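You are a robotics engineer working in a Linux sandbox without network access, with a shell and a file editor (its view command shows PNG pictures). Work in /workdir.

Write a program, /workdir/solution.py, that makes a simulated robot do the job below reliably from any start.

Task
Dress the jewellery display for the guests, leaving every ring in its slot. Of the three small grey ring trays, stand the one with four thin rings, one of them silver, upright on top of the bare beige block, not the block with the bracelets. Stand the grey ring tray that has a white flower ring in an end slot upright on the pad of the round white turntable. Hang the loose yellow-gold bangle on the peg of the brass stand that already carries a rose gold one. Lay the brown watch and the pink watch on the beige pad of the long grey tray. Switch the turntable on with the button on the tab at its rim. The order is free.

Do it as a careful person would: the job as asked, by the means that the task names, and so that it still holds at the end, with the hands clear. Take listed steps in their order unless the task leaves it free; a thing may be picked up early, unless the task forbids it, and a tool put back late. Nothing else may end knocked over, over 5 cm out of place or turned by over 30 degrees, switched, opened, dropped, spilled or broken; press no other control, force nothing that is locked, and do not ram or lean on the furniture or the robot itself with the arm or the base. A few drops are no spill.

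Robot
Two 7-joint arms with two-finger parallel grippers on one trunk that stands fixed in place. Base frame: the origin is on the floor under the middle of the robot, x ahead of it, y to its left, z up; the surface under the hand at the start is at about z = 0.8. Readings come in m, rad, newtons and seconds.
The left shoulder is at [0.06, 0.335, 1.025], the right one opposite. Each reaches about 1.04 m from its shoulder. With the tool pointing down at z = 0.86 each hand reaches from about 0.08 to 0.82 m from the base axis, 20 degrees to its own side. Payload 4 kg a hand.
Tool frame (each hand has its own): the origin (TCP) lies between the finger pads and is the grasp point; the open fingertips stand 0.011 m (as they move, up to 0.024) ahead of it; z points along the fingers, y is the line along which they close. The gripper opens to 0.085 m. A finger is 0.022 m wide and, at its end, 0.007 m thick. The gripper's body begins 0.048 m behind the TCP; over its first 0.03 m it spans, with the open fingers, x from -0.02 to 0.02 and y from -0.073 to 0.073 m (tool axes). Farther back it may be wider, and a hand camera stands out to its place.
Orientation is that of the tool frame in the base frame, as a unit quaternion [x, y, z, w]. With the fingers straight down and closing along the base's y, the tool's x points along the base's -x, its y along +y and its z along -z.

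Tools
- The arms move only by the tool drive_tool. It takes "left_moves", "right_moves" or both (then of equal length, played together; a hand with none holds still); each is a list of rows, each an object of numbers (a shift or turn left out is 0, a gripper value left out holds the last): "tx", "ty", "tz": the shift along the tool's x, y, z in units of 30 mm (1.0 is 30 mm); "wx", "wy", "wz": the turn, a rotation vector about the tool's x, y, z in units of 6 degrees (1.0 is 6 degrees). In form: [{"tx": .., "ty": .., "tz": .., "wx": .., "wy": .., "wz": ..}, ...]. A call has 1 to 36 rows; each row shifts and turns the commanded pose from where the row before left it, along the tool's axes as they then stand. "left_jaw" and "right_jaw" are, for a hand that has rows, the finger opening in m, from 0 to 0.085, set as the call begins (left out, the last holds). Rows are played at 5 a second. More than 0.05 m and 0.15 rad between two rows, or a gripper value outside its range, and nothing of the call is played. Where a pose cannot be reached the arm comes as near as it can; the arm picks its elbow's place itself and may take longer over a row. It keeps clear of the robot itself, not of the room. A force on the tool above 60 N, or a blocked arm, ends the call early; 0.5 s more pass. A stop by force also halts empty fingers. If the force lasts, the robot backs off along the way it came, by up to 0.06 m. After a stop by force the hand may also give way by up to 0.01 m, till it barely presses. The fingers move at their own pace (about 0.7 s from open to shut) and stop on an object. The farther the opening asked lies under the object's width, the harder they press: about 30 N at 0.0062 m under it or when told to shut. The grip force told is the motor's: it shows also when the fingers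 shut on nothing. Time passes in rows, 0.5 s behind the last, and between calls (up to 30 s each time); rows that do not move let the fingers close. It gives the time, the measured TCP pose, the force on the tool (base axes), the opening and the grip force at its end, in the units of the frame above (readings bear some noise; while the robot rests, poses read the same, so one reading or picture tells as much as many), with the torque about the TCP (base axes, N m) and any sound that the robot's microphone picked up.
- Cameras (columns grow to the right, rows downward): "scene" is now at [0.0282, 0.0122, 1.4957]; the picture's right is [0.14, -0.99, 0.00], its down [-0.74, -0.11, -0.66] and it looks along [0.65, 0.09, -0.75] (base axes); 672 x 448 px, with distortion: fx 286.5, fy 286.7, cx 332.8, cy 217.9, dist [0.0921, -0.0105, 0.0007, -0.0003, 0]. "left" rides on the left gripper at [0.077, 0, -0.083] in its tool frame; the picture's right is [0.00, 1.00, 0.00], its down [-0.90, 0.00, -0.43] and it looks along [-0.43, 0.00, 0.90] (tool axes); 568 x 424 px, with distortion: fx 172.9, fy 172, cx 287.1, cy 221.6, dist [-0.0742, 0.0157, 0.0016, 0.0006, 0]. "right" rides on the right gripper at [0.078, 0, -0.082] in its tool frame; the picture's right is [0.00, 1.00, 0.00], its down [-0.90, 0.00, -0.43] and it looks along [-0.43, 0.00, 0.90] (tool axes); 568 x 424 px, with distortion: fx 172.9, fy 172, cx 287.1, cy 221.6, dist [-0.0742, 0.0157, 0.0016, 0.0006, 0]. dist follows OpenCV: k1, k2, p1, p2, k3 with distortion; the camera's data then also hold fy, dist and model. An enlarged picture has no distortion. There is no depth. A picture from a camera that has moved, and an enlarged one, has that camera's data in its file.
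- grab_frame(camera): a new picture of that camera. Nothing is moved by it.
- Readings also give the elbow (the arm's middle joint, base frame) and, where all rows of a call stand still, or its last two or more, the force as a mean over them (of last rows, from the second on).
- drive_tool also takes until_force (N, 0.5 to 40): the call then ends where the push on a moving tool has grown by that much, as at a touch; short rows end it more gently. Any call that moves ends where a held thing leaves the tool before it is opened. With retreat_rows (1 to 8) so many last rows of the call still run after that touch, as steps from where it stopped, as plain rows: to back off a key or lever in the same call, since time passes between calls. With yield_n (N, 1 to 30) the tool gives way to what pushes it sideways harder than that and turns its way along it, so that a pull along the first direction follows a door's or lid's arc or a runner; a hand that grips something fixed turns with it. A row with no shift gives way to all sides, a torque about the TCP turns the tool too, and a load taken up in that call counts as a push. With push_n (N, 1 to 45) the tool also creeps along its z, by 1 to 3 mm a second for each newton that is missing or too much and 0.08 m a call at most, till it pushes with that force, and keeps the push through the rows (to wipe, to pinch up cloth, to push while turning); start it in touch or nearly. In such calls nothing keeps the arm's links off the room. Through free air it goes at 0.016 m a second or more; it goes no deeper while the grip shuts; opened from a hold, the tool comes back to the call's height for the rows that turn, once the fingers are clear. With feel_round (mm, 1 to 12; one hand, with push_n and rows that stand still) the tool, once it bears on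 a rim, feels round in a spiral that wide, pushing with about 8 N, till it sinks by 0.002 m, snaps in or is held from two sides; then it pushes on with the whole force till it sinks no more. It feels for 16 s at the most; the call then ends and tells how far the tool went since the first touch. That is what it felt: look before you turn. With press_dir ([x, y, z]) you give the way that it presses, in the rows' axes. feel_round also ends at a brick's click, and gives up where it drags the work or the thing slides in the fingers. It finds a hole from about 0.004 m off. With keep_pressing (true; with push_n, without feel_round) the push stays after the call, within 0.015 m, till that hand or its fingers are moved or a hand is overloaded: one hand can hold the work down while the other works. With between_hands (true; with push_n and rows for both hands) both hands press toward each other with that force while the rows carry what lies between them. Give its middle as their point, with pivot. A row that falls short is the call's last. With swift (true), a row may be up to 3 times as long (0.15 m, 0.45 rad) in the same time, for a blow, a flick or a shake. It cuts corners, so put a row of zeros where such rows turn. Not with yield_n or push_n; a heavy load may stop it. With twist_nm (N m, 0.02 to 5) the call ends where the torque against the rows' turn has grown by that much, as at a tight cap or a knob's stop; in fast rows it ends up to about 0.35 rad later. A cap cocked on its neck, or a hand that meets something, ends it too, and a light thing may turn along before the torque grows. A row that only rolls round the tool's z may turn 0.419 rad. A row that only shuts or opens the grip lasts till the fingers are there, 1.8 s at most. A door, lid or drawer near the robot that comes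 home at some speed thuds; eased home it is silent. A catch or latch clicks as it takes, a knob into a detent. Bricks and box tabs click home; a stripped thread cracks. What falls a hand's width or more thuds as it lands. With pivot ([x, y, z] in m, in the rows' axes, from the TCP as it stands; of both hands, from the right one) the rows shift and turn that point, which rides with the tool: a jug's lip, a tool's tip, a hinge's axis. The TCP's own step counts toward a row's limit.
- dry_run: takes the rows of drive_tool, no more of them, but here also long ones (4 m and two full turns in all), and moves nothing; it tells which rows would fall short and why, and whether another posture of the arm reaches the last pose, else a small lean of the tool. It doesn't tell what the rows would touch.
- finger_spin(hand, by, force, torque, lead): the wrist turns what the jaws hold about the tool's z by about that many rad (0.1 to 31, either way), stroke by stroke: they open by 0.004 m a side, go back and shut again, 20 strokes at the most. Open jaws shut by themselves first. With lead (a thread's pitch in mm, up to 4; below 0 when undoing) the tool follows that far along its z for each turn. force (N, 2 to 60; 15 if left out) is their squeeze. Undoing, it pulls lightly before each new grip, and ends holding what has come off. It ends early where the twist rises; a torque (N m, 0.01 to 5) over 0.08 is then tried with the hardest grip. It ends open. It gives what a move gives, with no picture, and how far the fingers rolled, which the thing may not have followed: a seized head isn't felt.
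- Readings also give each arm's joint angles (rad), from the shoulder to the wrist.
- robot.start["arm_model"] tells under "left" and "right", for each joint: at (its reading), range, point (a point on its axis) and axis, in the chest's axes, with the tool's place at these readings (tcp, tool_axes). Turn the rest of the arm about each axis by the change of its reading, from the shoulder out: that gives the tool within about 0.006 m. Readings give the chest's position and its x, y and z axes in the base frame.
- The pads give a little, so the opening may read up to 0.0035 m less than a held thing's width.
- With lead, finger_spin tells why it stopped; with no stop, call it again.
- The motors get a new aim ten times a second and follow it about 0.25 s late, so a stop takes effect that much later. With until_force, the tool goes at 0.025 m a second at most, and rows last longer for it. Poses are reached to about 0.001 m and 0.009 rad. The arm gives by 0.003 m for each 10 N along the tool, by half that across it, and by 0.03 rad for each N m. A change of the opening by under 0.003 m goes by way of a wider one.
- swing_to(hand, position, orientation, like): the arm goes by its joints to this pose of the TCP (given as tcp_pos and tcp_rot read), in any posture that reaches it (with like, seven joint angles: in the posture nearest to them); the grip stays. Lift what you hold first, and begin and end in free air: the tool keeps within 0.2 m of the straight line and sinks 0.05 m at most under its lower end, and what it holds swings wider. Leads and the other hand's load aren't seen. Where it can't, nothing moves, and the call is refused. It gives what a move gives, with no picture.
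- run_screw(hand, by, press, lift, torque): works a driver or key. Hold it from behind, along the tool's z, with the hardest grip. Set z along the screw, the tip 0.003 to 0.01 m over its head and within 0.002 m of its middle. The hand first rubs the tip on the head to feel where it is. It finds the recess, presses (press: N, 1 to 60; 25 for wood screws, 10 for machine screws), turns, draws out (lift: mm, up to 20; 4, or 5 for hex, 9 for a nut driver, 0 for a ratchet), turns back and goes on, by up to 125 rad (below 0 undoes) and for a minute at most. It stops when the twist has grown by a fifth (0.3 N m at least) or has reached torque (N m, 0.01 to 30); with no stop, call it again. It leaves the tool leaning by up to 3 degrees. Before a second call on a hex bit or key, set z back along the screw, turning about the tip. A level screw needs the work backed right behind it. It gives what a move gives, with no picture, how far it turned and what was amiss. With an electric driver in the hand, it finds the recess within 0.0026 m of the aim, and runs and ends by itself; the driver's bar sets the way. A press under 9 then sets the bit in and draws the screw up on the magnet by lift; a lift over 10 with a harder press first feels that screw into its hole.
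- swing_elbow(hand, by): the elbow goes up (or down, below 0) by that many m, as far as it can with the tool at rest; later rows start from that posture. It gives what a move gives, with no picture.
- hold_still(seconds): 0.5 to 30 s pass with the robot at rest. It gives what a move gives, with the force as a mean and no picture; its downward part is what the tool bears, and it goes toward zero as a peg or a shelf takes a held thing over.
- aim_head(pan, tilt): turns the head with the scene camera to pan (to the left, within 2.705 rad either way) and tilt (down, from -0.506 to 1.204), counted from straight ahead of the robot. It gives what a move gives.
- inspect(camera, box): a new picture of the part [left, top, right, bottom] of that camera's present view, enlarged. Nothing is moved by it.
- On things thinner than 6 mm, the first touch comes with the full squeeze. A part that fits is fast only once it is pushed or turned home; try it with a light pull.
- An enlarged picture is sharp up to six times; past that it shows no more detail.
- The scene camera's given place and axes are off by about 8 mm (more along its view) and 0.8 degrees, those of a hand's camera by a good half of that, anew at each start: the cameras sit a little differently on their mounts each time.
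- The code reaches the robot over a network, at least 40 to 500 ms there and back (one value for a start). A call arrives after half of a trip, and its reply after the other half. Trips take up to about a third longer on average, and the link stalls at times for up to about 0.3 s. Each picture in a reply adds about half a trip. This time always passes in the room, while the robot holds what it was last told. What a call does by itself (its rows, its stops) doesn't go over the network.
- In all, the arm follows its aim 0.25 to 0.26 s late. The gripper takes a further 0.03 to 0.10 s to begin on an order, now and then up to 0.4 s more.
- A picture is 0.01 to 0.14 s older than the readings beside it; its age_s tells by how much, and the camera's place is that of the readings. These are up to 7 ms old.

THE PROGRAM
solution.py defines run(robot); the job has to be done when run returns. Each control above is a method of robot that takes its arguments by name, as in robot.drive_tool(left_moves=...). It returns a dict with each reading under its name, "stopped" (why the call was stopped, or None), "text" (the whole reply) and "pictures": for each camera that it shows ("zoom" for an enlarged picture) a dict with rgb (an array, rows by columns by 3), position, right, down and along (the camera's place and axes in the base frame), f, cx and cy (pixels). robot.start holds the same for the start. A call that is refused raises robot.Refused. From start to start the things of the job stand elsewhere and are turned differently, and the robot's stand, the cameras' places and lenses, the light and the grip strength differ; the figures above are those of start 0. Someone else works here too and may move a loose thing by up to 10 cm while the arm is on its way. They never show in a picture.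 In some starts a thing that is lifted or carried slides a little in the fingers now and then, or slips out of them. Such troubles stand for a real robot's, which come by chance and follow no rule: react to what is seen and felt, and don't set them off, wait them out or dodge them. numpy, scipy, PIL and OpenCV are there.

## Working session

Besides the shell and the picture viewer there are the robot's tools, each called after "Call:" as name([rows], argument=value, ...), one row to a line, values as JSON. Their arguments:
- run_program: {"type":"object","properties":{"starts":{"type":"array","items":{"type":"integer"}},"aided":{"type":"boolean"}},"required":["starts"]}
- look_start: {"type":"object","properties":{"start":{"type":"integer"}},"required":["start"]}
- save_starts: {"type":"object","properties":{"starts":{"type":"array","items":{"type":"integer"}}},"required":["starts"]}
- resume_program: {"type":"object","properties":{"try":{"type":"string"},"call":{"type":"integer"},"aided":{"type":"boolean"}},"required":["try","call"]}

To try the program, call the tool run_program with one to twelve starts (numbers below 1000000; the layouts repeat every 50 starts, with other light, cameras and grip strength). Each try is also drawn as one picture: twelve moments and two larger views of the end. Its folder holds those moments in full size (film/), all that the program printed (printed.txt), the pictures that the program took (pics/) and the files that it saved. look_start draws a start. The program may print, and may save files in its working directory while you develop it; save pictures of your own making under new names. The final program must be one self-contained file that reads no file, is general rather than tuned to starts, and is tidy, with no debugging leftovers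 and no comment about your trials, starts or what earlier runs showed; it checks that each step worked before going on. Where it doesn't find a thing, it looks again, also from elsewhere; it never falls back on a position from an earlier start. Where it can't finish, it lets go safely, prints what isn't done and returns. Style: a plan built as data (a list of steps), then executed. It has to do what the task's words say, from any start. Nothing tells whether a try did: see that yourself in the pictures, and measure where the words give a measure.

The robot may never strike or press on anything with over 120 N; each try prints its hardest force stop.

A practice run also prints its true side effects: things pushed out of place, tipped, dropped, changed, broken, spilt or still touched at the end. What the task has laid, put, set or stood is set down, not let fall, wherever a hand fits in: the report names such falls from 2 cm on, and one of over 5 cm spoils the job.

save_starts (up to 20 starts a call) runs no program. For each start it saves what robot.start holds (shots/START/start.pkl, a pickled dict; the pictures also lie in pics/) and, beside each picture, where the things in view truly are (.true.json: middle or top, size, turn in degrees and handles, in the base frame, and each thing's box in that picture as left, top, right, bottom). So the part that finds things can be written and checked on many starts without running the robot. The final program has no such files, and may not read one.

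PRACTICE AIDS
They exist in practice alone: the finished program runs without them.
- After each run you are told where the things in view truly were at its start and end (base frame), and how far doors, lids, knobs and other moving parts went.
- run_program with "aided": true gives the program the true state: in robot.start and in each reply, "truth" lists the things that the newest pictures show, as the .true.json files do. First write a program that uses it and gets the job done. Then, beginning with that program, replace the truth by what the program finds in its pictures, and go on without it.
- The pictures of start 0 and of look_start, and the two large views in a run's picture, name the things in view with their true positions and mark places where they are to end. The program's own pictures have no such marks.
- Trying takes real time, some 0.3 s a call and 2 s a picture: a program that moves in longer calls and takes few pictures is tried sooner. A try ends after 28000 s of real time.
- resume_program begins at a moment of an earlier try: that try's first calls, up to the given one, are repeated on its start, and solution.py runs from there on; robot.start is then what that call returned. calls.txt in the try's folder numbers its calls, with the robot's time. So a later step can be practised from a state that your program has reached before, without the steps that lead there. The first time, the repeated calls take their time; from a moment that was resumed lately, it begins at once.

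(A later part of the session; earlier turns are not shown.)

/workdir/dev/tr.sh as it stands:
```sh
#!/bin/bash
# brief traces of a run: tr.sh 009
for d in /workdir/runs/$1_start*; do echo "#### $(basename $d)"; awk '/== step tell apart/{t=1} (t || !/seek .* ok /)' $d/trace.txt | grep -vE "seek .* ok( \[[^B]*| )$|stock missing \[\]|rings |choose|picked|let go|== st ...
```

Call:
run_program(starts=[20,21,22,23,24,25,27,29], aided=true)

```text
start 20: the program ran to its end; ended at 757 s after 411 calls; force stops 0; side effects: none; picture: runs/025_start20/film.png
truly, at the start (base frame, m): knot ring tray middle [0.785, -0.051, 0.811], turned 165.0 degrees; small block top top [0.32, 0.035, 0.852], turned 96.0 degrees; shell ring tray middle [0.584, 0.064, 0.811], turned 114.0 degrees; turntable pad top [0.421, -0.202, 0.834], turned -117.0 degrees; gold bangle middle [0.451, -0.365, 0.803], turned 26.0 degrees; bangle stand peg top [0.423, -0.512, 0.952], turned -35.0 degrees; brown watch middle [0.498, 0.39, 0.805], turned 99.0 degrees; watch tray pad top [0.863, 0.224, 0.832], turned -90.0 degrees; pink watch middle [0.373, 0.409, 0.805], turned 102.0 degrees; turntable switch middle [0.349, -0.165, 0.816], slid to -0.0 (shut 0.0, open 0.002); turntable plate middle [0.421, -0.202, 0.831], turned to 0.0 degrees (shut 0.0, open 360.0); small display block middle [0.32, 0.035, 0.826], turned 94.0 degrees; round rose gold bangle middle [0.44, -0.487, 0.922], turned -35.0 degrees; display turntable middle [0.41, -0.197, 0.813], turned -117.0 degrees; rose gold butterfly bracelet chain middle [0.649, 0.13, 0.844]; bracelet display block middle [0.668, 0.168, 0.827], turned -90.0 degrees
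truly, at the end (base frame, m): knot ring tray middle [0.319, 0.036, 0.863], turned -131.0 degrees; small block top top [0.32, 0.035, 0.852], turned 96.0 degrees; shell ring tray middle [0.424, -0.2, 0.845], turned 134.0 degrees; turntable pad top [0.421, -0.202, 0.834], turned -92.0 degrees; gold bangle middle [0.419, -0.517, 0.928], turned -30.0 degrees; bangle stand peg top [0.423, -0.512, 0.952], turned -35.0 degrees; brown watch middle [0.891, 0.219, 0.837], turned 87.0 degrees; watch tray pad top [0.863, 0.224, 0.832], turned -90.0 degrees; pink watch middle [0.833, 0.226, 0.837], turned -92.0 degrees; turntable switch middle [0.349, -0.165, 0.816], slid to -0.0 (shut 0.0, open 0.002); round rose gold bangle middle [0.44, -0.487, 0.922], turned -35.0 degrees; brass bangle stand middle [0.43, -0.501, 0.877], turned -35.0 degrees; scale tare key middle [0.548, 0.764, 0.819], slid to -0.0 (shut 0.0, open 0.002); terminal clear key middle [0.551, -0.776, 0.827], slid to -0.0 (shut 0.0, open 0.002); green ring dish middle [0.6, 0.64, 0.809], turned -90.0 degrees; guarantee card middle [0.6, -0.602, 0.8], turned -90.0 degrees
truly, parts that move: turntable switch slides from 0 (shut) to 2 (open) mm: -0 at the start, -0 to 0.9 on the way, -0 at the end; turntable plate turns from 0 (shut) to 360 (open) degrees: 0 at the start, 0 to 260.3 on the way, 260.3 at the end; scale tare key slides from 0 (shut) to 2 (open) mm: -0 at the start, -0 to -0 on the way, -0 at the end; terminal clear key slides from 0 (shut) to 2 (open) mm: -0 at the start, -0 to -0 on the way, -0 at the end; cleaning drawer slides from 0 (shut) to 280 (open) mm: 0 at the start, 0 to 0 on the way, 0 at the end; pink ring box lid turns from 0 (shut) to 100 (open) degrees: -0 at the start, -0 to -0 on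 the way, -0 at the end; packing drawer slides from 0 (shut) to 280 (open) mm: 0 at the start, 0 to 0 on the way, 0 at the end; terminal seven key slides from 0 (shut) to 2 (open) mm: -0 at the start, -0 to -0 on the way, -0 at the end
Trouble with 'hang the gold bangle': the right arm has no clear route.
Trouble with 'hang the gold bangle': the right arm has no clear route.
Trouble with 'hang the gold bangle': the right arm has no clear route.
Trouble with 'hang the gold bangle': the right arm has no clear route.

start 21: the program ran to its end; ended at 622 s after 280 calls; force stops 0; side effects: none; picture: runs/025_start21/film.png
truly, at the start (base frame, m): knot ring tray middle [0.445, 0.014, 0.811], turned 162.0 degrees; small block top top [0.305, 0.069, 0.852], turned 169.0 degrees; shell ring tray middle [0.555, 0.105, 0.811], turned -125.0 degrees; turntable pad top [0.334, -0.177, 0.834], turned -22.0 degrees; gold bangle middle [0.35, -0.417, 0.803], turned 131.0 degrees; bangle stand peg top [0.508, -0.363, 0.952], turned -17.0 degrees; brown watch middle [0.428, 0.329, 0.805], turned 70.0 degrees; watch tray pad top [0.761, 0.245, 0.832], turned -98.0 degrees; pink watch middle [0.278, 0.368, 0.805], turned -112.0 degrees; turntable switch middle [0.304, -0.252, 0.816], slid to -0.0 (shut 0.0, open 0.002); round rose gold bangle middle [0.517, -0.334, 0.922], turned -18.0 degrees; turntable plate middle [0.334, -0.177, 0.831], turned to 0.0 degrees (shut 0.0, open 360.0); display turntable middle [0.329, -0.188, 0.813], turned -22.0 degrees; small display block middle [0.305, 0.069, 0.826], turned 166.0 degrees; bracelet display block middle [0.618, 0.218, 0.827], turned -90.0 degrees; brass bangle stand middle [0.512, -0.35, 0.878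], turned -17.0 degrees
truly, at the end (base frame, m): knot ring tray middle [0.305, 0.07, 0.863], turned 166.0 degrees; small block top top [0.305, 0.069, 0.852], turned 169.0 degrees; shell ring tray middle [0.336, -0.178, 0.845], turned 37.0 degrees; turntable pad top [0.334, -0.177, 0.834], turned 126.0 degrees; gold bangle middle [0.507, -0.369, 0.924], turned -33.0 degrees; bangle stand peg top [0.508, -0.363, 0.952], turned -17.0 degrees; brown watch middle [0.783, 0.241, 0.837], turned 83.0 degrees; watch tray pad top [0.761, 0.245, 0.832], turned -98.0 degrees; pink watch middle [0.723, 0.25, 0.837], turned -98.0 degrees; turntable switch middle [0.304, -0.252, 0.816], slid to -0.0 (shut 0.0, open 0.002); round rose gold bangle middle [0.517, -0.334, 0.922], turned -18.0 degrees; terminal clear key middle [0.501, -0.726, 0.827], slid to -0.0 (shut 0.0, open 0.002); terminal zero key middle [0.501, -0.75, 0.827], slid to -0.0 (shut 0.0, open 0.002); terminal seven key middle [0.522, -0.726, 0.827], slid to -0.0 (shut 0.0, open 0.002); pink gift card middle [0.53, -0.635, 0.8], turned -2.0 degrees; guarantee card middle [0.55, -0.552, 0.8], turned -90.0 degrees
truly, parts that move: turntable switch slides from 0 (shut) to 2 (open) mm: -0 at the start, -0 to 0.9 on the way, -0 at the end; turntable plate turns from 0 (shut) to 360 (open) degrees: 0 at the start, 0 to 336.6 on the way, 336.6 at the end; terminal clear key slides from 0 (shut) to 2 (open) mm: -0 at the start, -0 to -0 on the way, -0 at the end; terminal zero key slides from 0 (shut) to 2 (open) mm: -0 at the start, -0 to -0 on the way, -0 at the end; terminal seven key slides from 0 (shut) to 2 (open) mm: -0 at the start, -0 to -0 on the way, -0 at the end; pink ring box lid turns from 0 (shut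) to 100 (open) degrees: -0 at the start, -0 to -0 on the way, -0 at the end; cleaning drawer slides from 0 (shut) to 280 (open) mm: 0 at the start, 0 to 0 on the way, 0 at the end; terminal eight key slides from 0 (shut) to 2 (open) mm: -0 at the start, -0 to -0 on the way, -0 at the end

start 22: the program ran to its end; ended at 534 s after 275 calls; force stops 0; side effects: none; picture: runs/025_start22/film.png
truly, at the start (base frame, m): knot ring tray middle [0.816, 0.025, 0.811], turned 159.0 degrees; small block top top [0.311, -0.014, 0.852], turned 92.0 degrees; shell ring tray middle [0.507, 0.025, 0.811], turned -2.0 degrees; turntable pad top [0.493, -0.134, 0.835], turned -93.0 degrees; gold bangle middle [0.316, -0.408, 0.803], turned -69.0 degrees; bangle stand peg top [0.505, -0.323, 0.952], turned -56.0 degrees; brown watch middle [0.435, 0.292, 0.805], turned 88.0 degrees; watch tray pad top [0.887, 0.295, 0.832], turned -94.0 degrees; pink watch middle [0.318, 0.44, 0.805], turned -72.0 degrees; turntable switch middle [0.412, -0.13, 0.816], slid to -0.0 (shut 0.0, open 0.002); round rose gold bangle middle [0.531, -0.307, 0.922], turned -56.0 degrees; turntable plate middle [0.493, -0.134, 0.832], turned to 0.0 degrees (shut 0.0, open 360.0); display turntable middle [0.481, -0.134, 0.814], turned -93.0 degrees; rose gold butterfly bracelet chain middle [0.649, 0.18, 0.844]; brass bangle stand middle [0.517, -0.316, 0.878], turned -56.0 degrees; small display block middle [0.311, -0.014, 0.826], turned 90.0 degrees
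truly, at the end (base frame, m): knot ring tray middle [0.311, -0.012, 0.863], turned -135.0 degrees; small block top top [0.311, -0.014, 0.852], turned 92.0 degrees; shell ring tray middle [0.493, -0.132, 0.846], turned 80.0 degrees; turntable pad top [0.493, -0.134, 0.835], turned -9.0 degrees; gold bangle middle [0.506, -0.323, 0.924], turned 103.0 degrees; bangle stand peg top [0.505, -0.323, 0.952], turned -56.0 degrees; brown watch middle [0.919, 0.292, 0.837], turned 85.0 degrees; watch tray pad top [0.887, 0.295, 0.832], turned -94.0 degrees; pink watch middle [0.851, 0.299, 0.837], turned -92.0 degrees; turntable switch middle [0.412, -0.13, 0.816], slid to -0.0 (shut 0.0, open 0.002); round rose gold bangle middle [0.531, -0.307, 0.922], turned -56.0 degrees; terminal clear key middle [0.551, -0.726, 0.827], slid to -0.0 (shut 0.0, open 0.002); terminal zero key middle [0.551, -0.75, 0.827], slid to -0.0 (shut 0.0, open 0.002); terminal seven key middle [0.572, -0.726, 0.827], slid to -0.0 (shut 0.0, open 0.002); pink gift card middle [0.58, -0.635, 0.8], turned -2.0 degrees; terminal enter key middle [0.551, -0.774, 0.827], slid to -0.0 (shut 0.0, open 0.002)
truly, parts that move: turntable switch slides from 0 (shut) to 2 (open) mm: -0 at the start, -0 to 1 on the way, -0 at the end; turntable plate turns from 0 (shut) to 360 (open) degrees: 0 at the start, -0.3 to 287.3 on the way, 287.3 at the end; terminal clear key slides from 0 (shut) to 2 (open) mm: -0 at the start, -0 to -0 on the way, -0 at the end; terminal zero key slides from 0 (shut) to 2 (open) mm: -0 at the start, -0 to -0 on the way, -0 at the end; terminal seven key slides from 0 (shut) to 2 (open) mm: -0 at the start, -0 to -0 on the way, -0 at the end; terminal enter key slides from 0 (shut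) to 2 (open) mm: -0 at the start, -0 to -0 on the way, -0 at the end; cleaning drawer slides from 0 (shut) to 280 (open) mm: 0 at the start, 0 to 0 on the way, 0 at the end; pink ring box lid turns from 0 (shut) to 100 (open) degrees: -0 at the start, -0 to -0 on the way, -0 at the end

start 23: the program ran to its end; ended at 523 s after 266 calls; force stops 0; side effects: none; picture: runs/025_start23/film.png
truly, at the start (base frame, m): knot ring tray middle [0.806, -0.008, 0.811], turned 7.0 degrees; small block top top [0.308, 0.028, 0.852], turned 4.0 degrees; shell ring tray middle [0.393, 0.108, 0.811], turned -173.0 degrees; turntable pad top [0.332, -0.149, 0.834], turned -75.0 degrees; gold bangle middle [0.355, -0.402, 0.803], turned -140.0 degrees; bangle stand peg top [0.519, -0.351, 0.953], turned 8.0 degrees; brown watch middle [0.488, 0.319, 0.805], turned 1.0 degrees; watch tray pad top [0.813, 0.224, 0.832], turned -90.0 degrees; pink watch middle [0.36, 0.388, 0.805], turned 174.0 degrees; turntable switch middle [0.254, -0.171, 0.816], slid to -0.0 (shut 0.0, open 0.002); round rose gold bangle middle [0.514, -0.321, 0.922], turned 8.0 degrees; turntable plate middle [0.332, -0.149, 0.831], turned to 0.0 degrees (shut 0.0, open 360.0); rose gold marquise ring middle [0.389, 0.143, 0.819], turned -173.0 degrees; display turntable middle [0.32, -0.152, 0.813], turned -75.0 degrees; small display block middle [0.308, 0.028, 0.826], turned 1.0 degrees; brass bangle stand middle [0.517, -0.338, 0.878], turned 8.0 degrees
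truly, at the end (base frame, m): knot ring tray middle [0.309, 0.027, 0.863], turned -43.0 degrees; small block top top [0.308, 0.028, 0.852], turned 4.0 degrees; shell ring tray middle [0.331, -0.149, 0.845], turned -105.0 degrees; turntable pad top [0.332, -0.149, 0.834], turned -15.0 degrees; gold bangle middle [0.52, -0.358, 0.929], turned 6.0 degrees; bangle stand peg top [0.519, -0.351, 0.953], turned 8.0 degrees; brown watch middle [0.838, 0.226, 0.837], turned 89.0 degrees; watch tray pad top [0.813, 0.223, 0.832], turned -90.0 degrees; pink watch middle [0.779, 0.222, 0.837], turned -89.0 degrees; turntable switch middle [0.254, -0.171, 0.816], slid to -0.0 (shut 0.0, open 0.002); round rose gold bangle middle [0.514, -0.321, 0.922], turned 8.0 degrees; green ring dish middle [0.55, 0.64, 0.809], turned -90.0 degrees; scale tare key middle [0.498, 0.764, 0.819], slid to -0.0 (shut 0.0, open 0.002); guarantee card middle [0.55, -0.602, 0.8], turned -90.0 degrees; terminal clear key middle [0.501, -0.776, 0.827], slid to -0.0 (shut 0.0, open 0.002); pink gift card middle [0.53, -0.685, 0.8], turned -2.0 degrees
truly, parts that move: turntable switch slides from 0 (shut) to 2 (open) mm: -0 at the start, -0 to 1 on the way, -0 at the end; turntable plate turns from 0 (shut) to 360 (open) degrees: 0 at the start, -0.1 to 268.4 on the way, 268.4 at the end; scale tare key slides from 0 (shut) to 2 (open) mm: -0 at the start, -0 to -0 on the way, -0 at the end; terminal clear key slides from 0 (shut) to 2 (open) mm: -0 at the start, -0 to -0 on the way, -0 at the end; cleaning drawer slides from 0 (shut) to 280 (open) mm: 0 at the start, 0 to 0 on the way, 0 at the end; pink ring box lid turns from 0 (shut) to 100 (open) degrees: -0 at the start, -0 to -0 on the way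, -0 at the end; packing drawer slides from 0 (shut) to 280 (open) mm: 0 at the start, 0 to 0 on the way, 0 at the end; green ring box lid turns from 0 (shut) to 100 (open) degrees: 100 at the start, 100 to 100 on the way, 100 at the end

start 24: the program ran to its end; ended at 498 s after 260 calls; force stops 0; side effects: none; picture: runs/025_start24/film.png
truly, at the start (base frame, m): knot ring tray middle [0.567, 0.168, 0.811], turned 4.0 degrees; small block top top [0.339, 0.051, 0.852], turned -162.0 degrees; shell ring tray middle [0.55, -0.187, 0.811], turned 54.0 degrees; turntable pad top [0.377, -0.168, 0.834], turned -154.0 degrees; gold bangle middle [0.445, -0.41, 0.803], turned 17.0 degrees; brown watch middle [0.449, 0.378, 0.805], turned -82.0 degrees; watch tray pad top [0.8, 0.21, 0.832], turned -94.0 degrees; pink watch middle [0.312, 0.334, 0.805], turned -92.0 degrees; turntable switch middle [0.342, -0.095, 0.816], slid to -0.0 (shut 0.0, open 0.002); turntable plate middle [0.377, -0.168, 0.831], turned to 0.0 degrees (shut 0.0, open 360.0); display turntable middle [0.372, -0.157, 0.813], turned -154.0 degrees; white shell ring middle [0.527, -0.169, 0.82], turned 54.0 degrees; bracelet display block middle [0.668, 0.218, 0.827], turned -90.0 degrees; rose gold spiral ring middle [0.543, -0.183, 0.82], turned 54.0 degrees; pearl sprig ring middle [0.56, -0.195, 0.82], turned 54.0 degrees; rose gold marquise ring middle [0.578, -0.208, 0.82], turned 54.0 degrees
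truly, at the end (base frame, m): knot ring tray middle [0.339, 0.051, 0.863], turned -30.0 degrees; small block top top [0.339, 0.051, 0.852], turned -162.0 degrees; shell ring tray middle [0.379, -0.169, 0.845], turned 105.0 degrees; turntable pad top [0.377, -0.168, 0.834], turned -120.0 degrees; gold bangle middle [0.595, -0.35, 0.929], turned 97.0 degrees; bangle stand peg top [0.603, -0.348, 0.953], turned -77.0 degrees; brown watch middle [0.827, 0.207, 0.837], turned -95.0 degrees; watch tray pad top [0.8, 0.21, 0.832], turned -94.0 degrees; pink watch middle [0.767, 0.213, 0.837], turned -93.0 degrees; turntable switch middle [0.342, -0.095, 0.816], slid to -0.0 (shut 0.0, open 0.002); terminal clear key middle [0.551, -0.726, 0.827], slid to -0.0 (shut 0.0, open 0.002); terminal zero key middle [0.551, -0.75, 0.827], slid to -0.0 (shut 0.0, open 0.002); terminal seven key middle [0.572, -0.726, 0.827], slid to -0.0 (shut 0.0, open 0.002); pink gift card middle [0.58, -0.635, 0.8], turned -2.0 degrees; terminal enter key middle [0.551, -0.774, 0.827], slid to -0.0 (shut 0.0, open 0.002); terminal eight key middle [0.572, -0.75, 0.827], slid to -0.0 (shut 0.0, open 0.002)
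truly, parts that move: turntable switch slides from 0 (shut) to 2 (open) mm: -0 at the start, -0 to 0.9 on the way, -0 at the end; turntable plate turns from 0 (shut) to 360 (open) degrees: 0 at the start, 0 to 284.5 on the way, 284.5 at the end; terminal clear key slides from 0 (shut) to 2 (open) mm: -0 at the start, -0 to -0 on the way, -0 at the end; terminal zero key slides from 0 (shut) to 2 (open) mm: -0 at the start, -0 to -0 on the way, -0 at the end; terminal seven key slides from 0 (shut) to 2 (open) mm: -0 at the start, -0 to -0 on the way, -0 at the end; terminal enter key slides from 0 (shut) to 2 (open) mm: -0 at the start, -0 to -0 on the way, -0 at the end; terminal eight key slides from 0 (shut) to 2 (open) mm: -0 at the start, -0 to -0 on the way, -0 at the end; cleaning drawer slides from 0 (shut) to 280 (open) mm: 0 at the start, 0 to 0 on the way, 0 at the end

start 25: the program ran to its end; ended at 522 s after 276 calls; force stops 0; side effects: none; picture: runs/025_start25/film.png
truly, at the start (base frame, m): knot ring tray middle [0.572, 0.163, 0.811], turned 94.0 degrees; small block top top [0.339, 0.131, 0.852], turned 10.0 degrees; shell ring tray middle [0.564, 0.091, 0.811], turned -88.0 degrees; turntable pad top [0.382, -0.111, 0.834], turned -78.0 degrees; gold bangle middle [0.388, -0.329, 0.803], turned -87.0 degrees; bangle stand peg top [0.437, -0.463, 0.952], turned 138.0 degrees; brown watch middle [0.311, 0.491, 0.805], turned 175.0 degrees; watch tray pad top [0.757, 0.267, 0.832], turned 93.0 degrees; pink watch middle [0.398, 0.276, 0.805], turned 14.0 degrees; turntable switch middle [0.303, -0.127, 0.816], slid to -0.0 (shut 0.0, open 0.002); turntable plate middle [0.382, -0.111, 0.831], turned to 0.0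 degrees (shut 0.0, open 360.0); small display block middle [0.339, 0.131, 0.826], turned 8.0 degrees; display turntable middle [0.37, -0.113, 0.813], turned -78.0 degrees; round rose gold bangle middle [0.417, -0.485, 0.922], turned 138.0 degrees; bracelet display block middle [0.618, 0.268, 0.827], turned -90.0 degrees; wreath ring tray middle [0.545, 0.025, 0.811], turned -91.0 degrees
truly, at the end (base frame, m): knot ring tray middle [0.34, 0.13, 0.863], turned 53.0 degrees; small block top top [0.339, 0.131, 0.852], turned 10.0 degrees; shell ring tray middle [0.382, -0.114, 0.845], turned -7.0 degrees; turntable pad top [0.382, -0.111, 0.834], turned -8.0 degrees; gold bangle middle [0.441, -0.457, 0.924], turned -61.0 degrees; bangle stand peg top [0.437, -0.463, 0.952], turned 138.0 degrees; brown watch middle [0.784, 0.268, 0.837], turned -86.0 degrees; watch tray pad top [0.757, 0.267, 0.832], turned 93.0 degrees; pink watch middle [0.726, 0.267, 0.837], turned 92.0 degrees; turntable switch middle [0.303, -0.127, 0.816], slid to -0.0 (shut 0.0, open 0.002); round rose gold bangle middle [0.417, -0.485, 0.922], turned 138.0 degrees; brass bangle stand middle [0.428, -0.472, 0.877], turned 138.0 degrees; terminal clear key middle [0.501, -0.676, 0.827], slid to -0.0 (shut 0.0, open 0.002); terminal zero key middle [0.501, -0.7, 0.827], slid to -0.0 (shut 0.0, open 0.002); terminal seven key middle [0.522, -0.676, 0.827], slid to -0.0 (shut 0.0, open 0.002); terminal enter key middle [0.501, -0.724, 0.827], slid to -0.0 (shut 0.0, open 0.002)
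truly, parts that move: turntable switch slides from 0 (shut) to 2 (open) mm: -0 at the start, -0 to 0.9 on the way, -0 at the end; turntable plate turns from 0 (shut) to 360 (open) degrees: 0 at the start, 0 to 282.4 on the way, 282.4 at the end; terminal clear key slides from 0 (shut) to 2 (open) mm: -0 at the start, -0 to -0 on the way, -0 at the end; terminal zero key slides from 0 (shut) to 2 (open) mm: -0 at the start, -0 to -0 on the way, -0 at the end; terminal seven key slides from 0 (shut) to 2 (open) mm: -0 at the start, -0 to -0 on the way, -0 at the end; terminal enter key slides from 0 (shut) to 2 (open) mm: -0 at the start, -0 to -0 on the way, -0 at the end; pink ring box lid turns from 0 (shut) to 100 (open) degrees: -0 at the start, -0 to -0 on the way, -0 at the end; cleaning drawer slides from 0 (shut) to 280 (open) mm: 0 at the start, 0 to 0 on the way, 0 at the end
Trouble with 'stand the flower ring tray': the fingers touched something at the flower ring tray.

start 27: the program ran to its end; ended at 488 s after 262 calls; force stops 0; side effects: none; picture: runs/025_start27/film.png
truly, at the start (base frame, m): knot ring tray middle [0.65, 0.128, 0.811], turned 179.0 degrees; small block top top [0.411, 0.096, 0.852], turned 87.0 degrees; shell ring tray middle [0.751, 0.066, 0.811], turned -31.0 degrees; turntable pad top [0.356, -0.068, 0.834], turned -56.0 degrees; gold bangle middle [0.361, -0.323, 0.803], turned 91.0 degrees; bangle stand peg top [0.542, -0.4, 0.952], turned -174.0 degrees; brown watch middle [0.399, 0.245, 0.805], turned 22.0 degrees; watch tray pad top [0.813, 0.324, 0.832], turned -90.0 degrees; pink watch middle [0.345, 0.539, 0.805], turned 179.0 degrees; turntable switch middle [0.289, -0.114, 0.816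], slid to -0.0 (shut 0.0, open 0.002); turntable plate middle [0.356, -0.068, 0.831], turned to 0.0 degrees (shut 0.0, open 360.0); small display block middle [0.411, 0.096, 0.826], turned 85.0 degrees; display turntable middle [0.346, -0.075, 0.813], turned -56.0 degrees; round rose gold bangle middle [0.545, -0.431, 0.922], turned -173.0 degrees; bracelet display block middle [0.618, 0.268, 0.827], turned -90.0 degrees; frosted rose bangle middle [0.637, -0.082, 0.817], turned -87.0 degrees
truly, at the end (base frame, m): knot ring tray middle [0.411, 0.096, 0.863], turned 130.0 degrees; small block top top [0.411, 0.096, 0.852], turned 87.0 degrees; shell ring tray middle [0.357, -0.066, 0.845], turned 116.0 degrees; turntable pad top [0.356, -0.068, 0.834], turned 26.0 degrees; gold bangle middle [0.542, -0.392, 0.923], turned 48.0 degrees; bangle stand peg top [0.542, -0.4, 0.952], turned -174.0 degrees; brown watch middle [0.844, 0.322, 0.837], turned 89.0 degrees; watch tray pad top [0.813, 0.324, 0.832], turned -90.0 degrees; pink watch middle [0.781, 0.325, 0.837], turned -90.0 degrees; turntable switch middle [0.289, -0.114, 0.816], slid to -0.0 (shut 0.0, open 0.002); round rose gold bangle middle [0.545, -0.431, 0.922], turned -173.0 degrees; terminal clear key middle [0.501, -0.676, 0.827], slid to -0.0 (shut 0.0, open 0.002); terminal zero key middle [0.501, -0.7, 0.827], slid to -0.0 (shut 0.0, open 0.002); terminal seven key middle [0.522, -0.676, 0.827], slid to -0.0 (shut 0.0, open 0.002); terminal enter key middle [0.501, -0.724, 0.827], slid to -0.0 (shut 0.0, open 0.002); terminal eight key middle [0.522, -0.7, 0.827], slid to -0.0 (shut 0.0, open 0.002)
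truly, parts that move: turntable switch slides from 0 (shut) to 2 (open) mm: -0 at the start, -0 to 1 on the way, -0 at the end; turntable plate turns from 0 (shut) to 360 (open) degrees: 0 at the start, 0 to 277.9 on the way, 277.9 at the end; terminal clear key slides from 0 (shut) to 2 (open) mm: -0 at the start, -0 to -0 on the way, -0 at the end; terminal zero key slides from 0 (shut) to 2 (open) mm: -0 at the start, -0 to -0 on the way, -0 at the end; terminal seven key slides from 0 (shut) to 2 (open) mm: -0 at the start, -0 to -0 on the way, -0 at the end; terminal enter key slides from 0 (shut) to 2 (open) mm: -0 at the start, -0 to -0 on the way, -0 at the end; terminal eight key slides from 0 (shut) to 2 (open) mm: -0 at the start, -0 to -0 on the way, -0 at the end; pink ring box lid turns from 0 (shut) to 100 (open) degrees: -0 at the start, -0 to -0 on the way, -0 at the end

start 29: the program ran to its end; ended at 614 s after 266 calls; force stops 0; side effects: none; picture: runs/025_start29/film.png
truly, at the start (base frame, m): knot ring tray middle [0.716, -0.015, 0.811], turned -133.0 degrees; small block top top [0.336, 0.006, 0.852], turned -96.0 degrees; shell ring tray middle [0.482, 0.094, 0.811], turned 0.0 degrees; turntable pad top [0.327, -0.25, 0.834], turned -18.0 degrees; gold bangle middle [0.361, -0.456, 0.803], turned 73.0 degrees; bangle stand peg top [0.573, -0.468, 0.952], turned 10.0 degrees; brown watch middle [0.45, 0.302, 0.805], turned 89.0 degrees; watch tray pad top [0.813, 0.224, 0.832], turned -90.0 degrees; pink watch middle [0.367, 0.245, 0.805], turned 86.0 degrees; turntable switch middle [0.302, -0.327, 0.816], slid to -0.0 (shut 0.0, open 0.002); rose gold marquise ring middle [0.48, 0.059, 0.82], turned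 0.0 degrees; pearl sprig ring middle [0.48, 0.081, 0.82], turned 0.0 degrees; round rose gold bangle middle [0.568, -0.438, 0.922], turned 10.0 degrees; bracelet display block middle [0.618, 0.168, 0.827], turned -90.0 degrees; wreath ring tray middle [0.545, -0.075, 0.811], turned -91.0 degrees; turntable plate middle [0.327, -0.25, 0.831], turned to 0.0 degrees (shut 0.0, open 360.0)
truly, at the end (base frame, m): knot ring tray middle [0.335, 0.007, 0.863], turned 171.0 degrees; small block top top [0.336, 0.006, 0.852], turned -96.0 degrees; shell ring tray middle [0.327, -0.25, 0.845], turned 150.0 degrees; turntable pad top [0.327, -0.25, 0.834], turned 149.0 degrees; gold bangle middle [0.573, -0.474, 0.923], turned -132.0 degrees; bangle stand peg top [0.573, -0.468, 0.952], turned 10.0 degrees; brown watch middle [0.837, 0.224, 0.837], turned -90.0 degrees; watch tray pad top [0.813, 0.224, 0.832], turned -90.0 degrees; pink watch middle [0.776, 0.225, 0.837], turned 90.0 degrees; turntable switch middle [0.302, -0.327, 0.816], slid to -0.0 (shut 0.0, open 0.002); round rose gold bangle middle [0.568, -0.438, 0.922], turned 10.0 degrees; guarantee card middle [0.55, -0.602, 0.8], turned -90.0 degrees; green ring dish middle [0.55, 0.64, 0.809], turned -90.0 degrees; terminal clear key middle [0.501, -0.776, 0.827], slid to -0.0 (shut 0.0, open 0.002); pink gift card middle [0.53, -0.685, 0.8], turned -2.0 degrees; scale tare key middle [0.498, 0.764, 0.819], slid to -0.0 (shut 0.0, open 0.002)
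truly, parts that move: turntable switch slides from 0 (shut) to 2 (open) mm: -0 at the start, -0 to 0.9 on the way, -0 at the end; turntable plate turns from 0 (shut) to 360 (open) degrees: 0 at the start, -0.3 to 364.6 on the way, 364.6 at the end; pink ring box lid turns from 0 (shut) to 100 (open) degrees: -0 at the start, -0 to -0 on the way, -0 at the end; terminal clear key slides from 0 (shut) to 2 (open) mm: -0 at the start, -0 to -0 on the way, -0 at the end; cleaning drawer slides from 0 (shut) to 280 (open) mm: 0 at the start, 0 to 0 on the way, 0 at the end; packing drawer slides from 0 (shut) to 280 (open) mm: 0 at the start, 0 to 0 on the way, 0 at the end; scale tare key slides from 0 (shut) to 2 (open) mm: -0 at the start, -0 to -0 on the way, -0 at the end
```

```bash
cd /workdir; dev/tr.sh 025 | cut -c1-190
```

```text
#### 025_start20
  21.9 swing None
  63.3 stock missing ['bracelet block']
 127.0 named [2, 1, 1]
 158.5 stop call 72 left 1.5 [0.492, 0.3974, 0.8239] [-0.2, 0.7, -0.8] 0.0444 stopped in row 7 (left hand): the force on the tool changed by as much as was as
 163.8 squeezed 39.6/40 f33 fz2.9 low 0.1
 220.3 stop call 108 left 1.5 [0.3749, 0.4072, 0.8247] [-0.1, -0.2, 0.4] 0.0445 stopped in row 5 (left hand): the force on the tool changed by as much as was as
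 224.7 squeezed 39.7/40 f33 fz3.5 low 0.2
 292.9 stop call 147 right 1.5 [0.4488, -0.3622, 0.8196] [1.1, 0.7, 1.7] 0.0693 stopped in row 6 (right hand): the force on the tool changed by as much as was a
 297.5 squeezed 64.7/65 f33 fz3.3 low 0.2
 298.9 dry right hand would fall short: row 35, 36 (row 35: joint 1 at its end (1 is at the shoulder); short by 0.01 m and 0.052 rad; another posture of the arm reaches t
 307.8 dry right hand would fall short: row 2, 3 (row 2: joint 1 at its end (1 is at the shoulder); short by 0.011 m and 0.017 rad; another posture of the arm reaches the
 307.8 >>> Trouble with 'hang the gold bangle': the right arm has no clear route.
 356.5 stop call 182 right 1.5 [0.4472, -0.3625, 0.8198] [0.1, -0.5, 0.5] 0.0693 stopped in row 7 (right hand): the force on the tool changed by as much as was a
 360.9 squeezed 64.5/65 f33 fz3.0 low 0.3
 362.3 dry right hand would fall short: row 35, 36 (row 35: joint 1 at its end (1 is at the shoulder); short by 0.005 m and 0.035 rad; another posture of the arm reaches 
 371.4 dry right hand would fall short: row 2, 3 (row 2: joint 1 at its end (1 is at the shoulder); short by 0.013 m and 0.0 rad; another posture of the arm reaches the l
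 371.4 >>> Trouble with 'hang the gold bangle': the right arm has no clear route.
 420.0 stop call 218 right 1.5 [0.4479, -0.3628, 0.8197] [0.0, -0.6, 0.1] 0.0691 stopped in row 7 (right hand): the force on the tool changed by as much as was a
 424.7 squeezed 64.5/65 f33 fz4.1 low 0.1
 426.1 dry right hand would fall short: row 35, 36 (row 35: joint 1 at its end (1 is at the shoulder); short by 0.018 m and 0.087 rad; another posture of the arm reaches 
 434.2 dry right hand would fall short: row 2, 3 (row 2: joint 1 at its end (1 is at the shoulder); short by 0.011 m and 0.017 rad; another posture of the arm reaches the
 434.2 >>> Trouble with 'hang the gold bangle': the right arm has no clear route.
 484.7 stop call 254 right 1.5 [0.4477, -0.3616, 0.8198] [1.1, -0.1, 1.4] 0.0693 stopped in row 6 (right hand): the force on the tool changed by as much as was a
 489.1 squeezed 64.0/65 f33 fz2.7 low 0.2
 490.5 dry right hand would fall short: row 35, 36 (row 35: joint 1 at its end (1 is at the shoulder); short by 0.016 m and 0.087 rad; another posture of the arm reaches 
 490.5 dry right hand would fall short: row 19, 20, 21, 22, 23, 24, 25 (row 19: joint 1, 6 at its end (1 is at the shoulder); short by 0.02 m and 0.035 rad; another postu
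 490.5 dry right hand would fall short: row 16, 17, 18, 19, 20, 21, 22, 23, 24 (row 16: joint 1 at its end (1 is at the shoulder); short by 0.01 m and 0.07 rad; another p
 490.5 no route right [ 0.447 -0.362  0.831] [ 0.428 -0.537  0.963]
 490.5 dry right hand would fall short: row 32, 33, 34, 35, 36 (row 32: joint 1 at its end (1 is at the shoulder); short by 0.005 m and 0.017 rad; another posture of the 
 490.5 dry right hand would fall short: row 18, 19, 20, 21, 22, 23, 24, 35, 36 (row 18: joint 1 at its end (1 is at the shoulder); short by 0.015 m and 0.105 rad; another
 490.5 >>> Trouble with 'hang the gold bangle': the right arm has no clear route.
 526.2 seek gold bangle right pic 74 MISS [-1.8  1.   0.5] 0
 540.4 stop call 289 right 1.5 [0.4486, -0.3677, 0.8193] [-0.6, 0.3, 0.7] 0.0692 stopped in row 7 (right hand): the force on the tool changed by as much as was a
 545.3 squeezed 64.5/65 f33 fz3.3 low 0.2
 610.3 squeezed 43.9/45 f32 fz0.1 low 4.5
 679.0 squeezed 43.8/45 f32 fz-0.4 low 4.7
 731.6 spin 1.58
 747.9 TRUTH moved shell ring tray [ 0.424 -0.202  0.845] [ 0.418 -0.202  0.845]
 750.6 spin 58.67
t[ 1.64 -0.49]f[0.03 0.96]t[-0.02 -0.65]t[ 1.55 -0.36]f[0.17 0.73]t[ 0.27 -0.62]
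 756.5 == step clear hands True call 411 real 1389
#### 025_start21
 161.9 named [2, 1, 2]
 201.7 stop call 76 left 1.5 [0.4286, 0.3265, 0.8219] [0.5, 0.8, 0.7] 0.0442 stopped in row 6 (left hand): the force on the tool changed by as much as was as
 207.9 squeezed 39.3/40 f41 fz3.0 low -0.0
 258.6 TRUTH moved pink watch [0.278 0.368 0.805] [0.325 0.287 0.805]
 286.2 stop call 120 left 1.5 [0.3248, 0.2862, 0.822] [-0.1, -0.4, -0.1] 0.0446 stopped in row 5 (left hand): the force on the tool changed by as much as was as
 291.8 squeezed 39.7/40 f41 fz3.4 low 0.1
 363.5 stop call 158 right 1.5 [0.3559, -0.4203, 0.8216] [-0.1, -0.5, 0.9] 0.0589 stopped in row 7 (right hand): the force on the tool changed by as much as was a
 368.9 squeezed 54.4/55 f42 fz3.5 low 0.1
 451.9 squeezed 44.2/45 f41 fz2.2 low 5.5
 522.8 squeezed 43.8/45 f41 fz0.3 low 4.7
 589.6 spin 1.63
 609.6 TRUTH moved shell ring tray [ 0.332 -0.178  0.845] [ 0.335 -0.175  0.845]
 613.0 spin 57.94
t[0.1  0.03]f[ 0.05 -0.65]t[ 1.39 -0.54]t[0.21 0.33]f[ 0.09 -0.49]t[ 1.34 -0.4 ]
 621.5 == step clear hands True call 280 real 1082
#### 025_start22
 129.5 named [2, 1, 2]
 152.1 TRUTH moved brown watch [0.435 0.292 0.805] [0.403 0.24  0.805]
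 158.6 TRUTH moved brown watch [0.403 0.24  0.805] [0.399 0.233 0.805]
 177.4 stop call 82 left 1.5 [0.3982, 0.2345, 0.8246] [0.5, 0.4, 0.5] 0.0442 stopped in row 5 (left hand): the force on the tool changed by as much as was as
 182.1 squeezed 39.6/40 f30 fz2.2 low -0.2
 239.4 stop call 117 left 1.5 [0.3177, 0.4397, 0.8217] [-0.3, -0.2, -0.3] 0.0439 stopped in row 5 (left hand): the force on the tool changed by as much as was as
 243.9 squeezed 40.1/40 f30 fz3.1 low 0.2
 305.7 stop call 154 right 1.5 [0.3195, -0.4134, 0.8216] [0.1, 0.8, 0.8] 0.0593 stopped in row 7 (right hand): the force on the tool changed by as much as was a
 310.1 squeezed 54.4/55 f31 fz3.1 low 0.1
 348.4 seek gold bangle scene pic 52 ok [-3.1  2.8  5.9] -31 BIG
 382.2 squeezed 44.2/45 f30 fz-0.3 low 5.1
 452.4 squeezed 44.3/45 f30 fz-0.7 low 5.2
 506.4 spin 2.25
 523.6 TRUTH moved shell ring tray [ 0.495 -0.134  0.845] [ 0.491 -0.135  0.846]
 526.6 spin 66.79
t[-0.03 -0.28]f[ 1.13 -0.58]t[ 0.05 -0.74]t[0.25 0.28]f[ 1.64 -0.38]t[ 0.29 -0.84]
 534.0 == step clear hands True call 275 real 975
#### 025_start23
 126.2 named [1, 1, 0]
 155.7 stop call 70 left 1.5 [0.493, 0.3204, 0.8255] [-0.1, 1.1, 0.6] 0.0445 stopped in row 4 (left hand): the force on the tool changed by as much as was as
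 160.3 squeezed 39.6/40 f29 fz3.2 low 0.8
 216.0 stop call 104 left 1.5 [0.3612, 0.3876, 0.8221] [0.3, 0.1, 1.2] 0.0437 stopped in row 6 (left hand): the force on the tool changed by as much as was as
 220.8 squeezed 40.2/40 f30 fz3.8 low -0.1
 282.5 stop call 142 right 1.5 [0.3574, -0.4034, 0.8197] [0.7, 0.4, 0.7] 0.0692 stopped in row 7 (right hand): the force on the tool changed by as much as was a
 287.1 squeezed 64.4/65 f29 fz3.1 low 0.2
 306.9 TRUTH moved pink ring box lid [ 0.67  -0.45   0.836] [ 0.667 -0.462  0.836]
 306.9 TRUTH moved pink ring box [ 0.67  -0.45   0.811] [ 0.667 -0.462  0.811]
 363.8 squeezed 44.5/45 f30 fz-0.4 low 4.2
 436.4 squeezed 44.3/45 f35 fz0.2 low 4.5
 470.1 seek gold bangle scene pic 69 ok [ 2.5 -3.8 -6.2] 4 BIG
 495.5 spin 1.43
 515.9 spin 74.68
t[ 1.23 -0.34]f[0.02 0.4 ]t[ 0.03 -0.62]t[ 1.28 -0.37]f[0.18 0.61]t[ 0.24 -0.76]
 522.9 == step clear hands True call 266 real 1060
#### 025_start24
 120.9 named [1, 1, 1]
 153.1 stop call 69 left 1.5 [0.4477, 0.3798, 0.8245] [0.4, 0.2, 1.2] 0.0443 stopped in row 4 (left hand): the force on the tool changed by as much as was as
 157.9 squeezed 39.7/40 f34 fz2.9 low -0.0
 214.1 stop call 103 left 1.5 [0.3125, 0.3339, 0.8219] [-0.1, -0.3, -0.5] 0.0443 stopped in row 6 (left hand): the force on the tool changed by as much as was as
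 219.2 squeezed 40.1/40 f27 fz3.8 low -0.0
 279.0 stop call 139 right 1.5 [0.4472, -0.413, 0.8198] [-0.4, 0.1, 0.5] 0.0693 stopped in row 7 (right hand): the force on the tool changed by as much as was a
 284.0 squeezed 64.4/65 f34 fz2.9 low 0.2
 325.8 swing None
 360.6 squeezed 44.3/45 f33 fz-0.4 low 4.6
 421.1 squeezed 43.7/45 f33 fz1.0 low 4.5
 448.1 seek gold bangle scene pic 69 ok [ 6.  -2.6 -6.5] -3 BIG
 472.0 spin 1.55
 492.5 spin 64.87
t[0.07 0.29]f[ 1.21 -0.8 ]t[ 0.07 -0.58]t[0.1  0.39]f[2.14 0.18]t[ 0.14 -0.73]
 497.9 == step clear hands True call 260 real 927
#### 025_start25
 114.2 named [2, 2, 2]
 147.2 stop call 68 left 1.5 [0.3102, 0.4906, 0.8219] [0.0, 0.6, -0.2] 0.0444 stopped in row 5 (left hand): the force on the tool changed by as much as was as
 151.7 squeezed 39.9/40 f19 fz2.0 low -0.1
 212.6 stop call 104 left 1.5 [0.3988, 0.2752, 0.822] [0.8, 0.1, 1.0] 0.0444 stopped in row 4 (left hand): the force on the tool changed by as much as was as
 217.3 squeezed 40.3/40 f19 fz2.1 low 0.3
 278.4 stop call 142 right 1.5 [0.3897, -0.3303, 0.8219] [-0.1, 0.2, 0.2] 0.0592 stopped in row 7 (right hand): the force on the tool changed by as much as was a
 282.8 squeezed 54.3/55 f19 fz3.0 low 0.0
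 344.2 squeezed 44.6/45 f18 fz0.1 low 5.0
 398.9 stop call 207 right 3.0 [0.5653, 0.0887, 0.8341] [-0.4, 0.4, 1.1] 0.0615 stopped in row 12 (right hand): the force on the tool changed by as much as was 
 401.2 >>> Trouble with 'stand the flower ring tray': the fingers touched something at the flower ring tray.
 439.4 squeezed 44.4/45 f19 fz0.5 low 3.1
 495.5 spin 1.13
 512.2 TRUTH moved shell ring tray [ 0.379 -0.112  0.845] [ 0.384 -0.109  0.845]
 515.2 spin 44.47
t[0.05 0.1 ]f[ 0.01 -0.54]t[ 1.36 -0.2 ]t[0.06 0.37]f[ 0.06 -0.61]t[ 1.49 -0.46]
 522.2 == step clear hands True call 276 real 1016
#### 025_start27
 116.8 named [0, 1, 3]
 152.4 stop call 68 left 1.5 [0.4021, 0.2488, 0.8247] [-0.2, 0.6, 0.6] 0.0444 stopped in row 6 (left hand): the force on the tool changed by as much as was as
 156.7 squeezed 39.7/40 f27 fz2.4 low 0.2
 206.6 stop call 102 left 1.5 [0.346, 0.5392, 0.822] [0.5, -0.9, 0.3] 0.0441 stopped in row 7 (left hand): the force on the tool changed by as much as was as
 211.3 squeezed 39.9/40 f27 fz2.6 low 0.1
 269.1 stop call 140 right 1.5 [0.3626, -0.3297, 0.8218] [0.1, -0.7, -0.6] 0.0592 stopped in row 6 (right hand): the force on the tool changed by as much as was a
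 273.6 squeezed 54.6/55 f27 fz3.3 low 0.1
 306.6 seek gold bangle scene pic 49 ok [-4.3  2.8  5.8] -6 BIG
 337.4 squeezed 44.5/45 f26 fz0.6 low 4.6
 397.8 squeezed 44.5/45 f26 fz0.5 low 4.3
 460.6 spin 1.78
 477.1 TRUTH moved shell ring tray [ 0.358 -0.069  0.845] [ 0.354 -0.068  0.845]
 480.0 spin 73.88
t[0.   0.27]f[ 1.23 -0.47]t[ 0.04 -0.63]t[0.18 0.4 ]f[ 1.61 -0.4 ]t[ 0.11 -0.63]
 487.5 == step clear hands True call 262 real 921
#### 025_start29
  25.1 swing None
 154.6 named [1, 1, 1]
 194.1 stop call 72 left 1.5 [0.4512, 0.2984, 0.8248] [0.1, 0.2, 0.4] 0.0443 stopped in row 7 (left hand): the force on the tool changed by as much as was as
 199.9 squeezed 39.6/40 f34 fz2.8 low 0.1
 272.8 stop call 109 left 1.5 [0.3657, 0.2436, 0.8219] [0.5, 0.2, -0.9] 0.0442 stopped in row 7 (left hand): the force on the tool changed by as much as was as
 278.6 squeezed 39.7/40 f33 fz2.4 low 0.0
 347.5 stop call 146 right 1.5 [0.3594, -0.4616, 0.8219] [-0.3, -0.6, 0.3] 0.0593 stopped in row 6 (right hand): the force on the tool changed by as much as was a
 353.3 squeezed 54.6/55 f34 fz2.9 low 0.1
 433.3 squeezed 44.1/45 f34 fz0.9 low 5.0
 510.2 squeezed 44.6/45 f34 fz0.4 low 3.9
 580.5 spin 1.46
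 605.7 spin 64.43
t[ 1.44 -0.42]f[-0.06  0.31]t[ 0.03 -0.66]t[ 1.61 -0.24]f[0.33 0.32]t[ 0.18 -0.87]
 613.8 == step clear hands True call 266 real 1101
```

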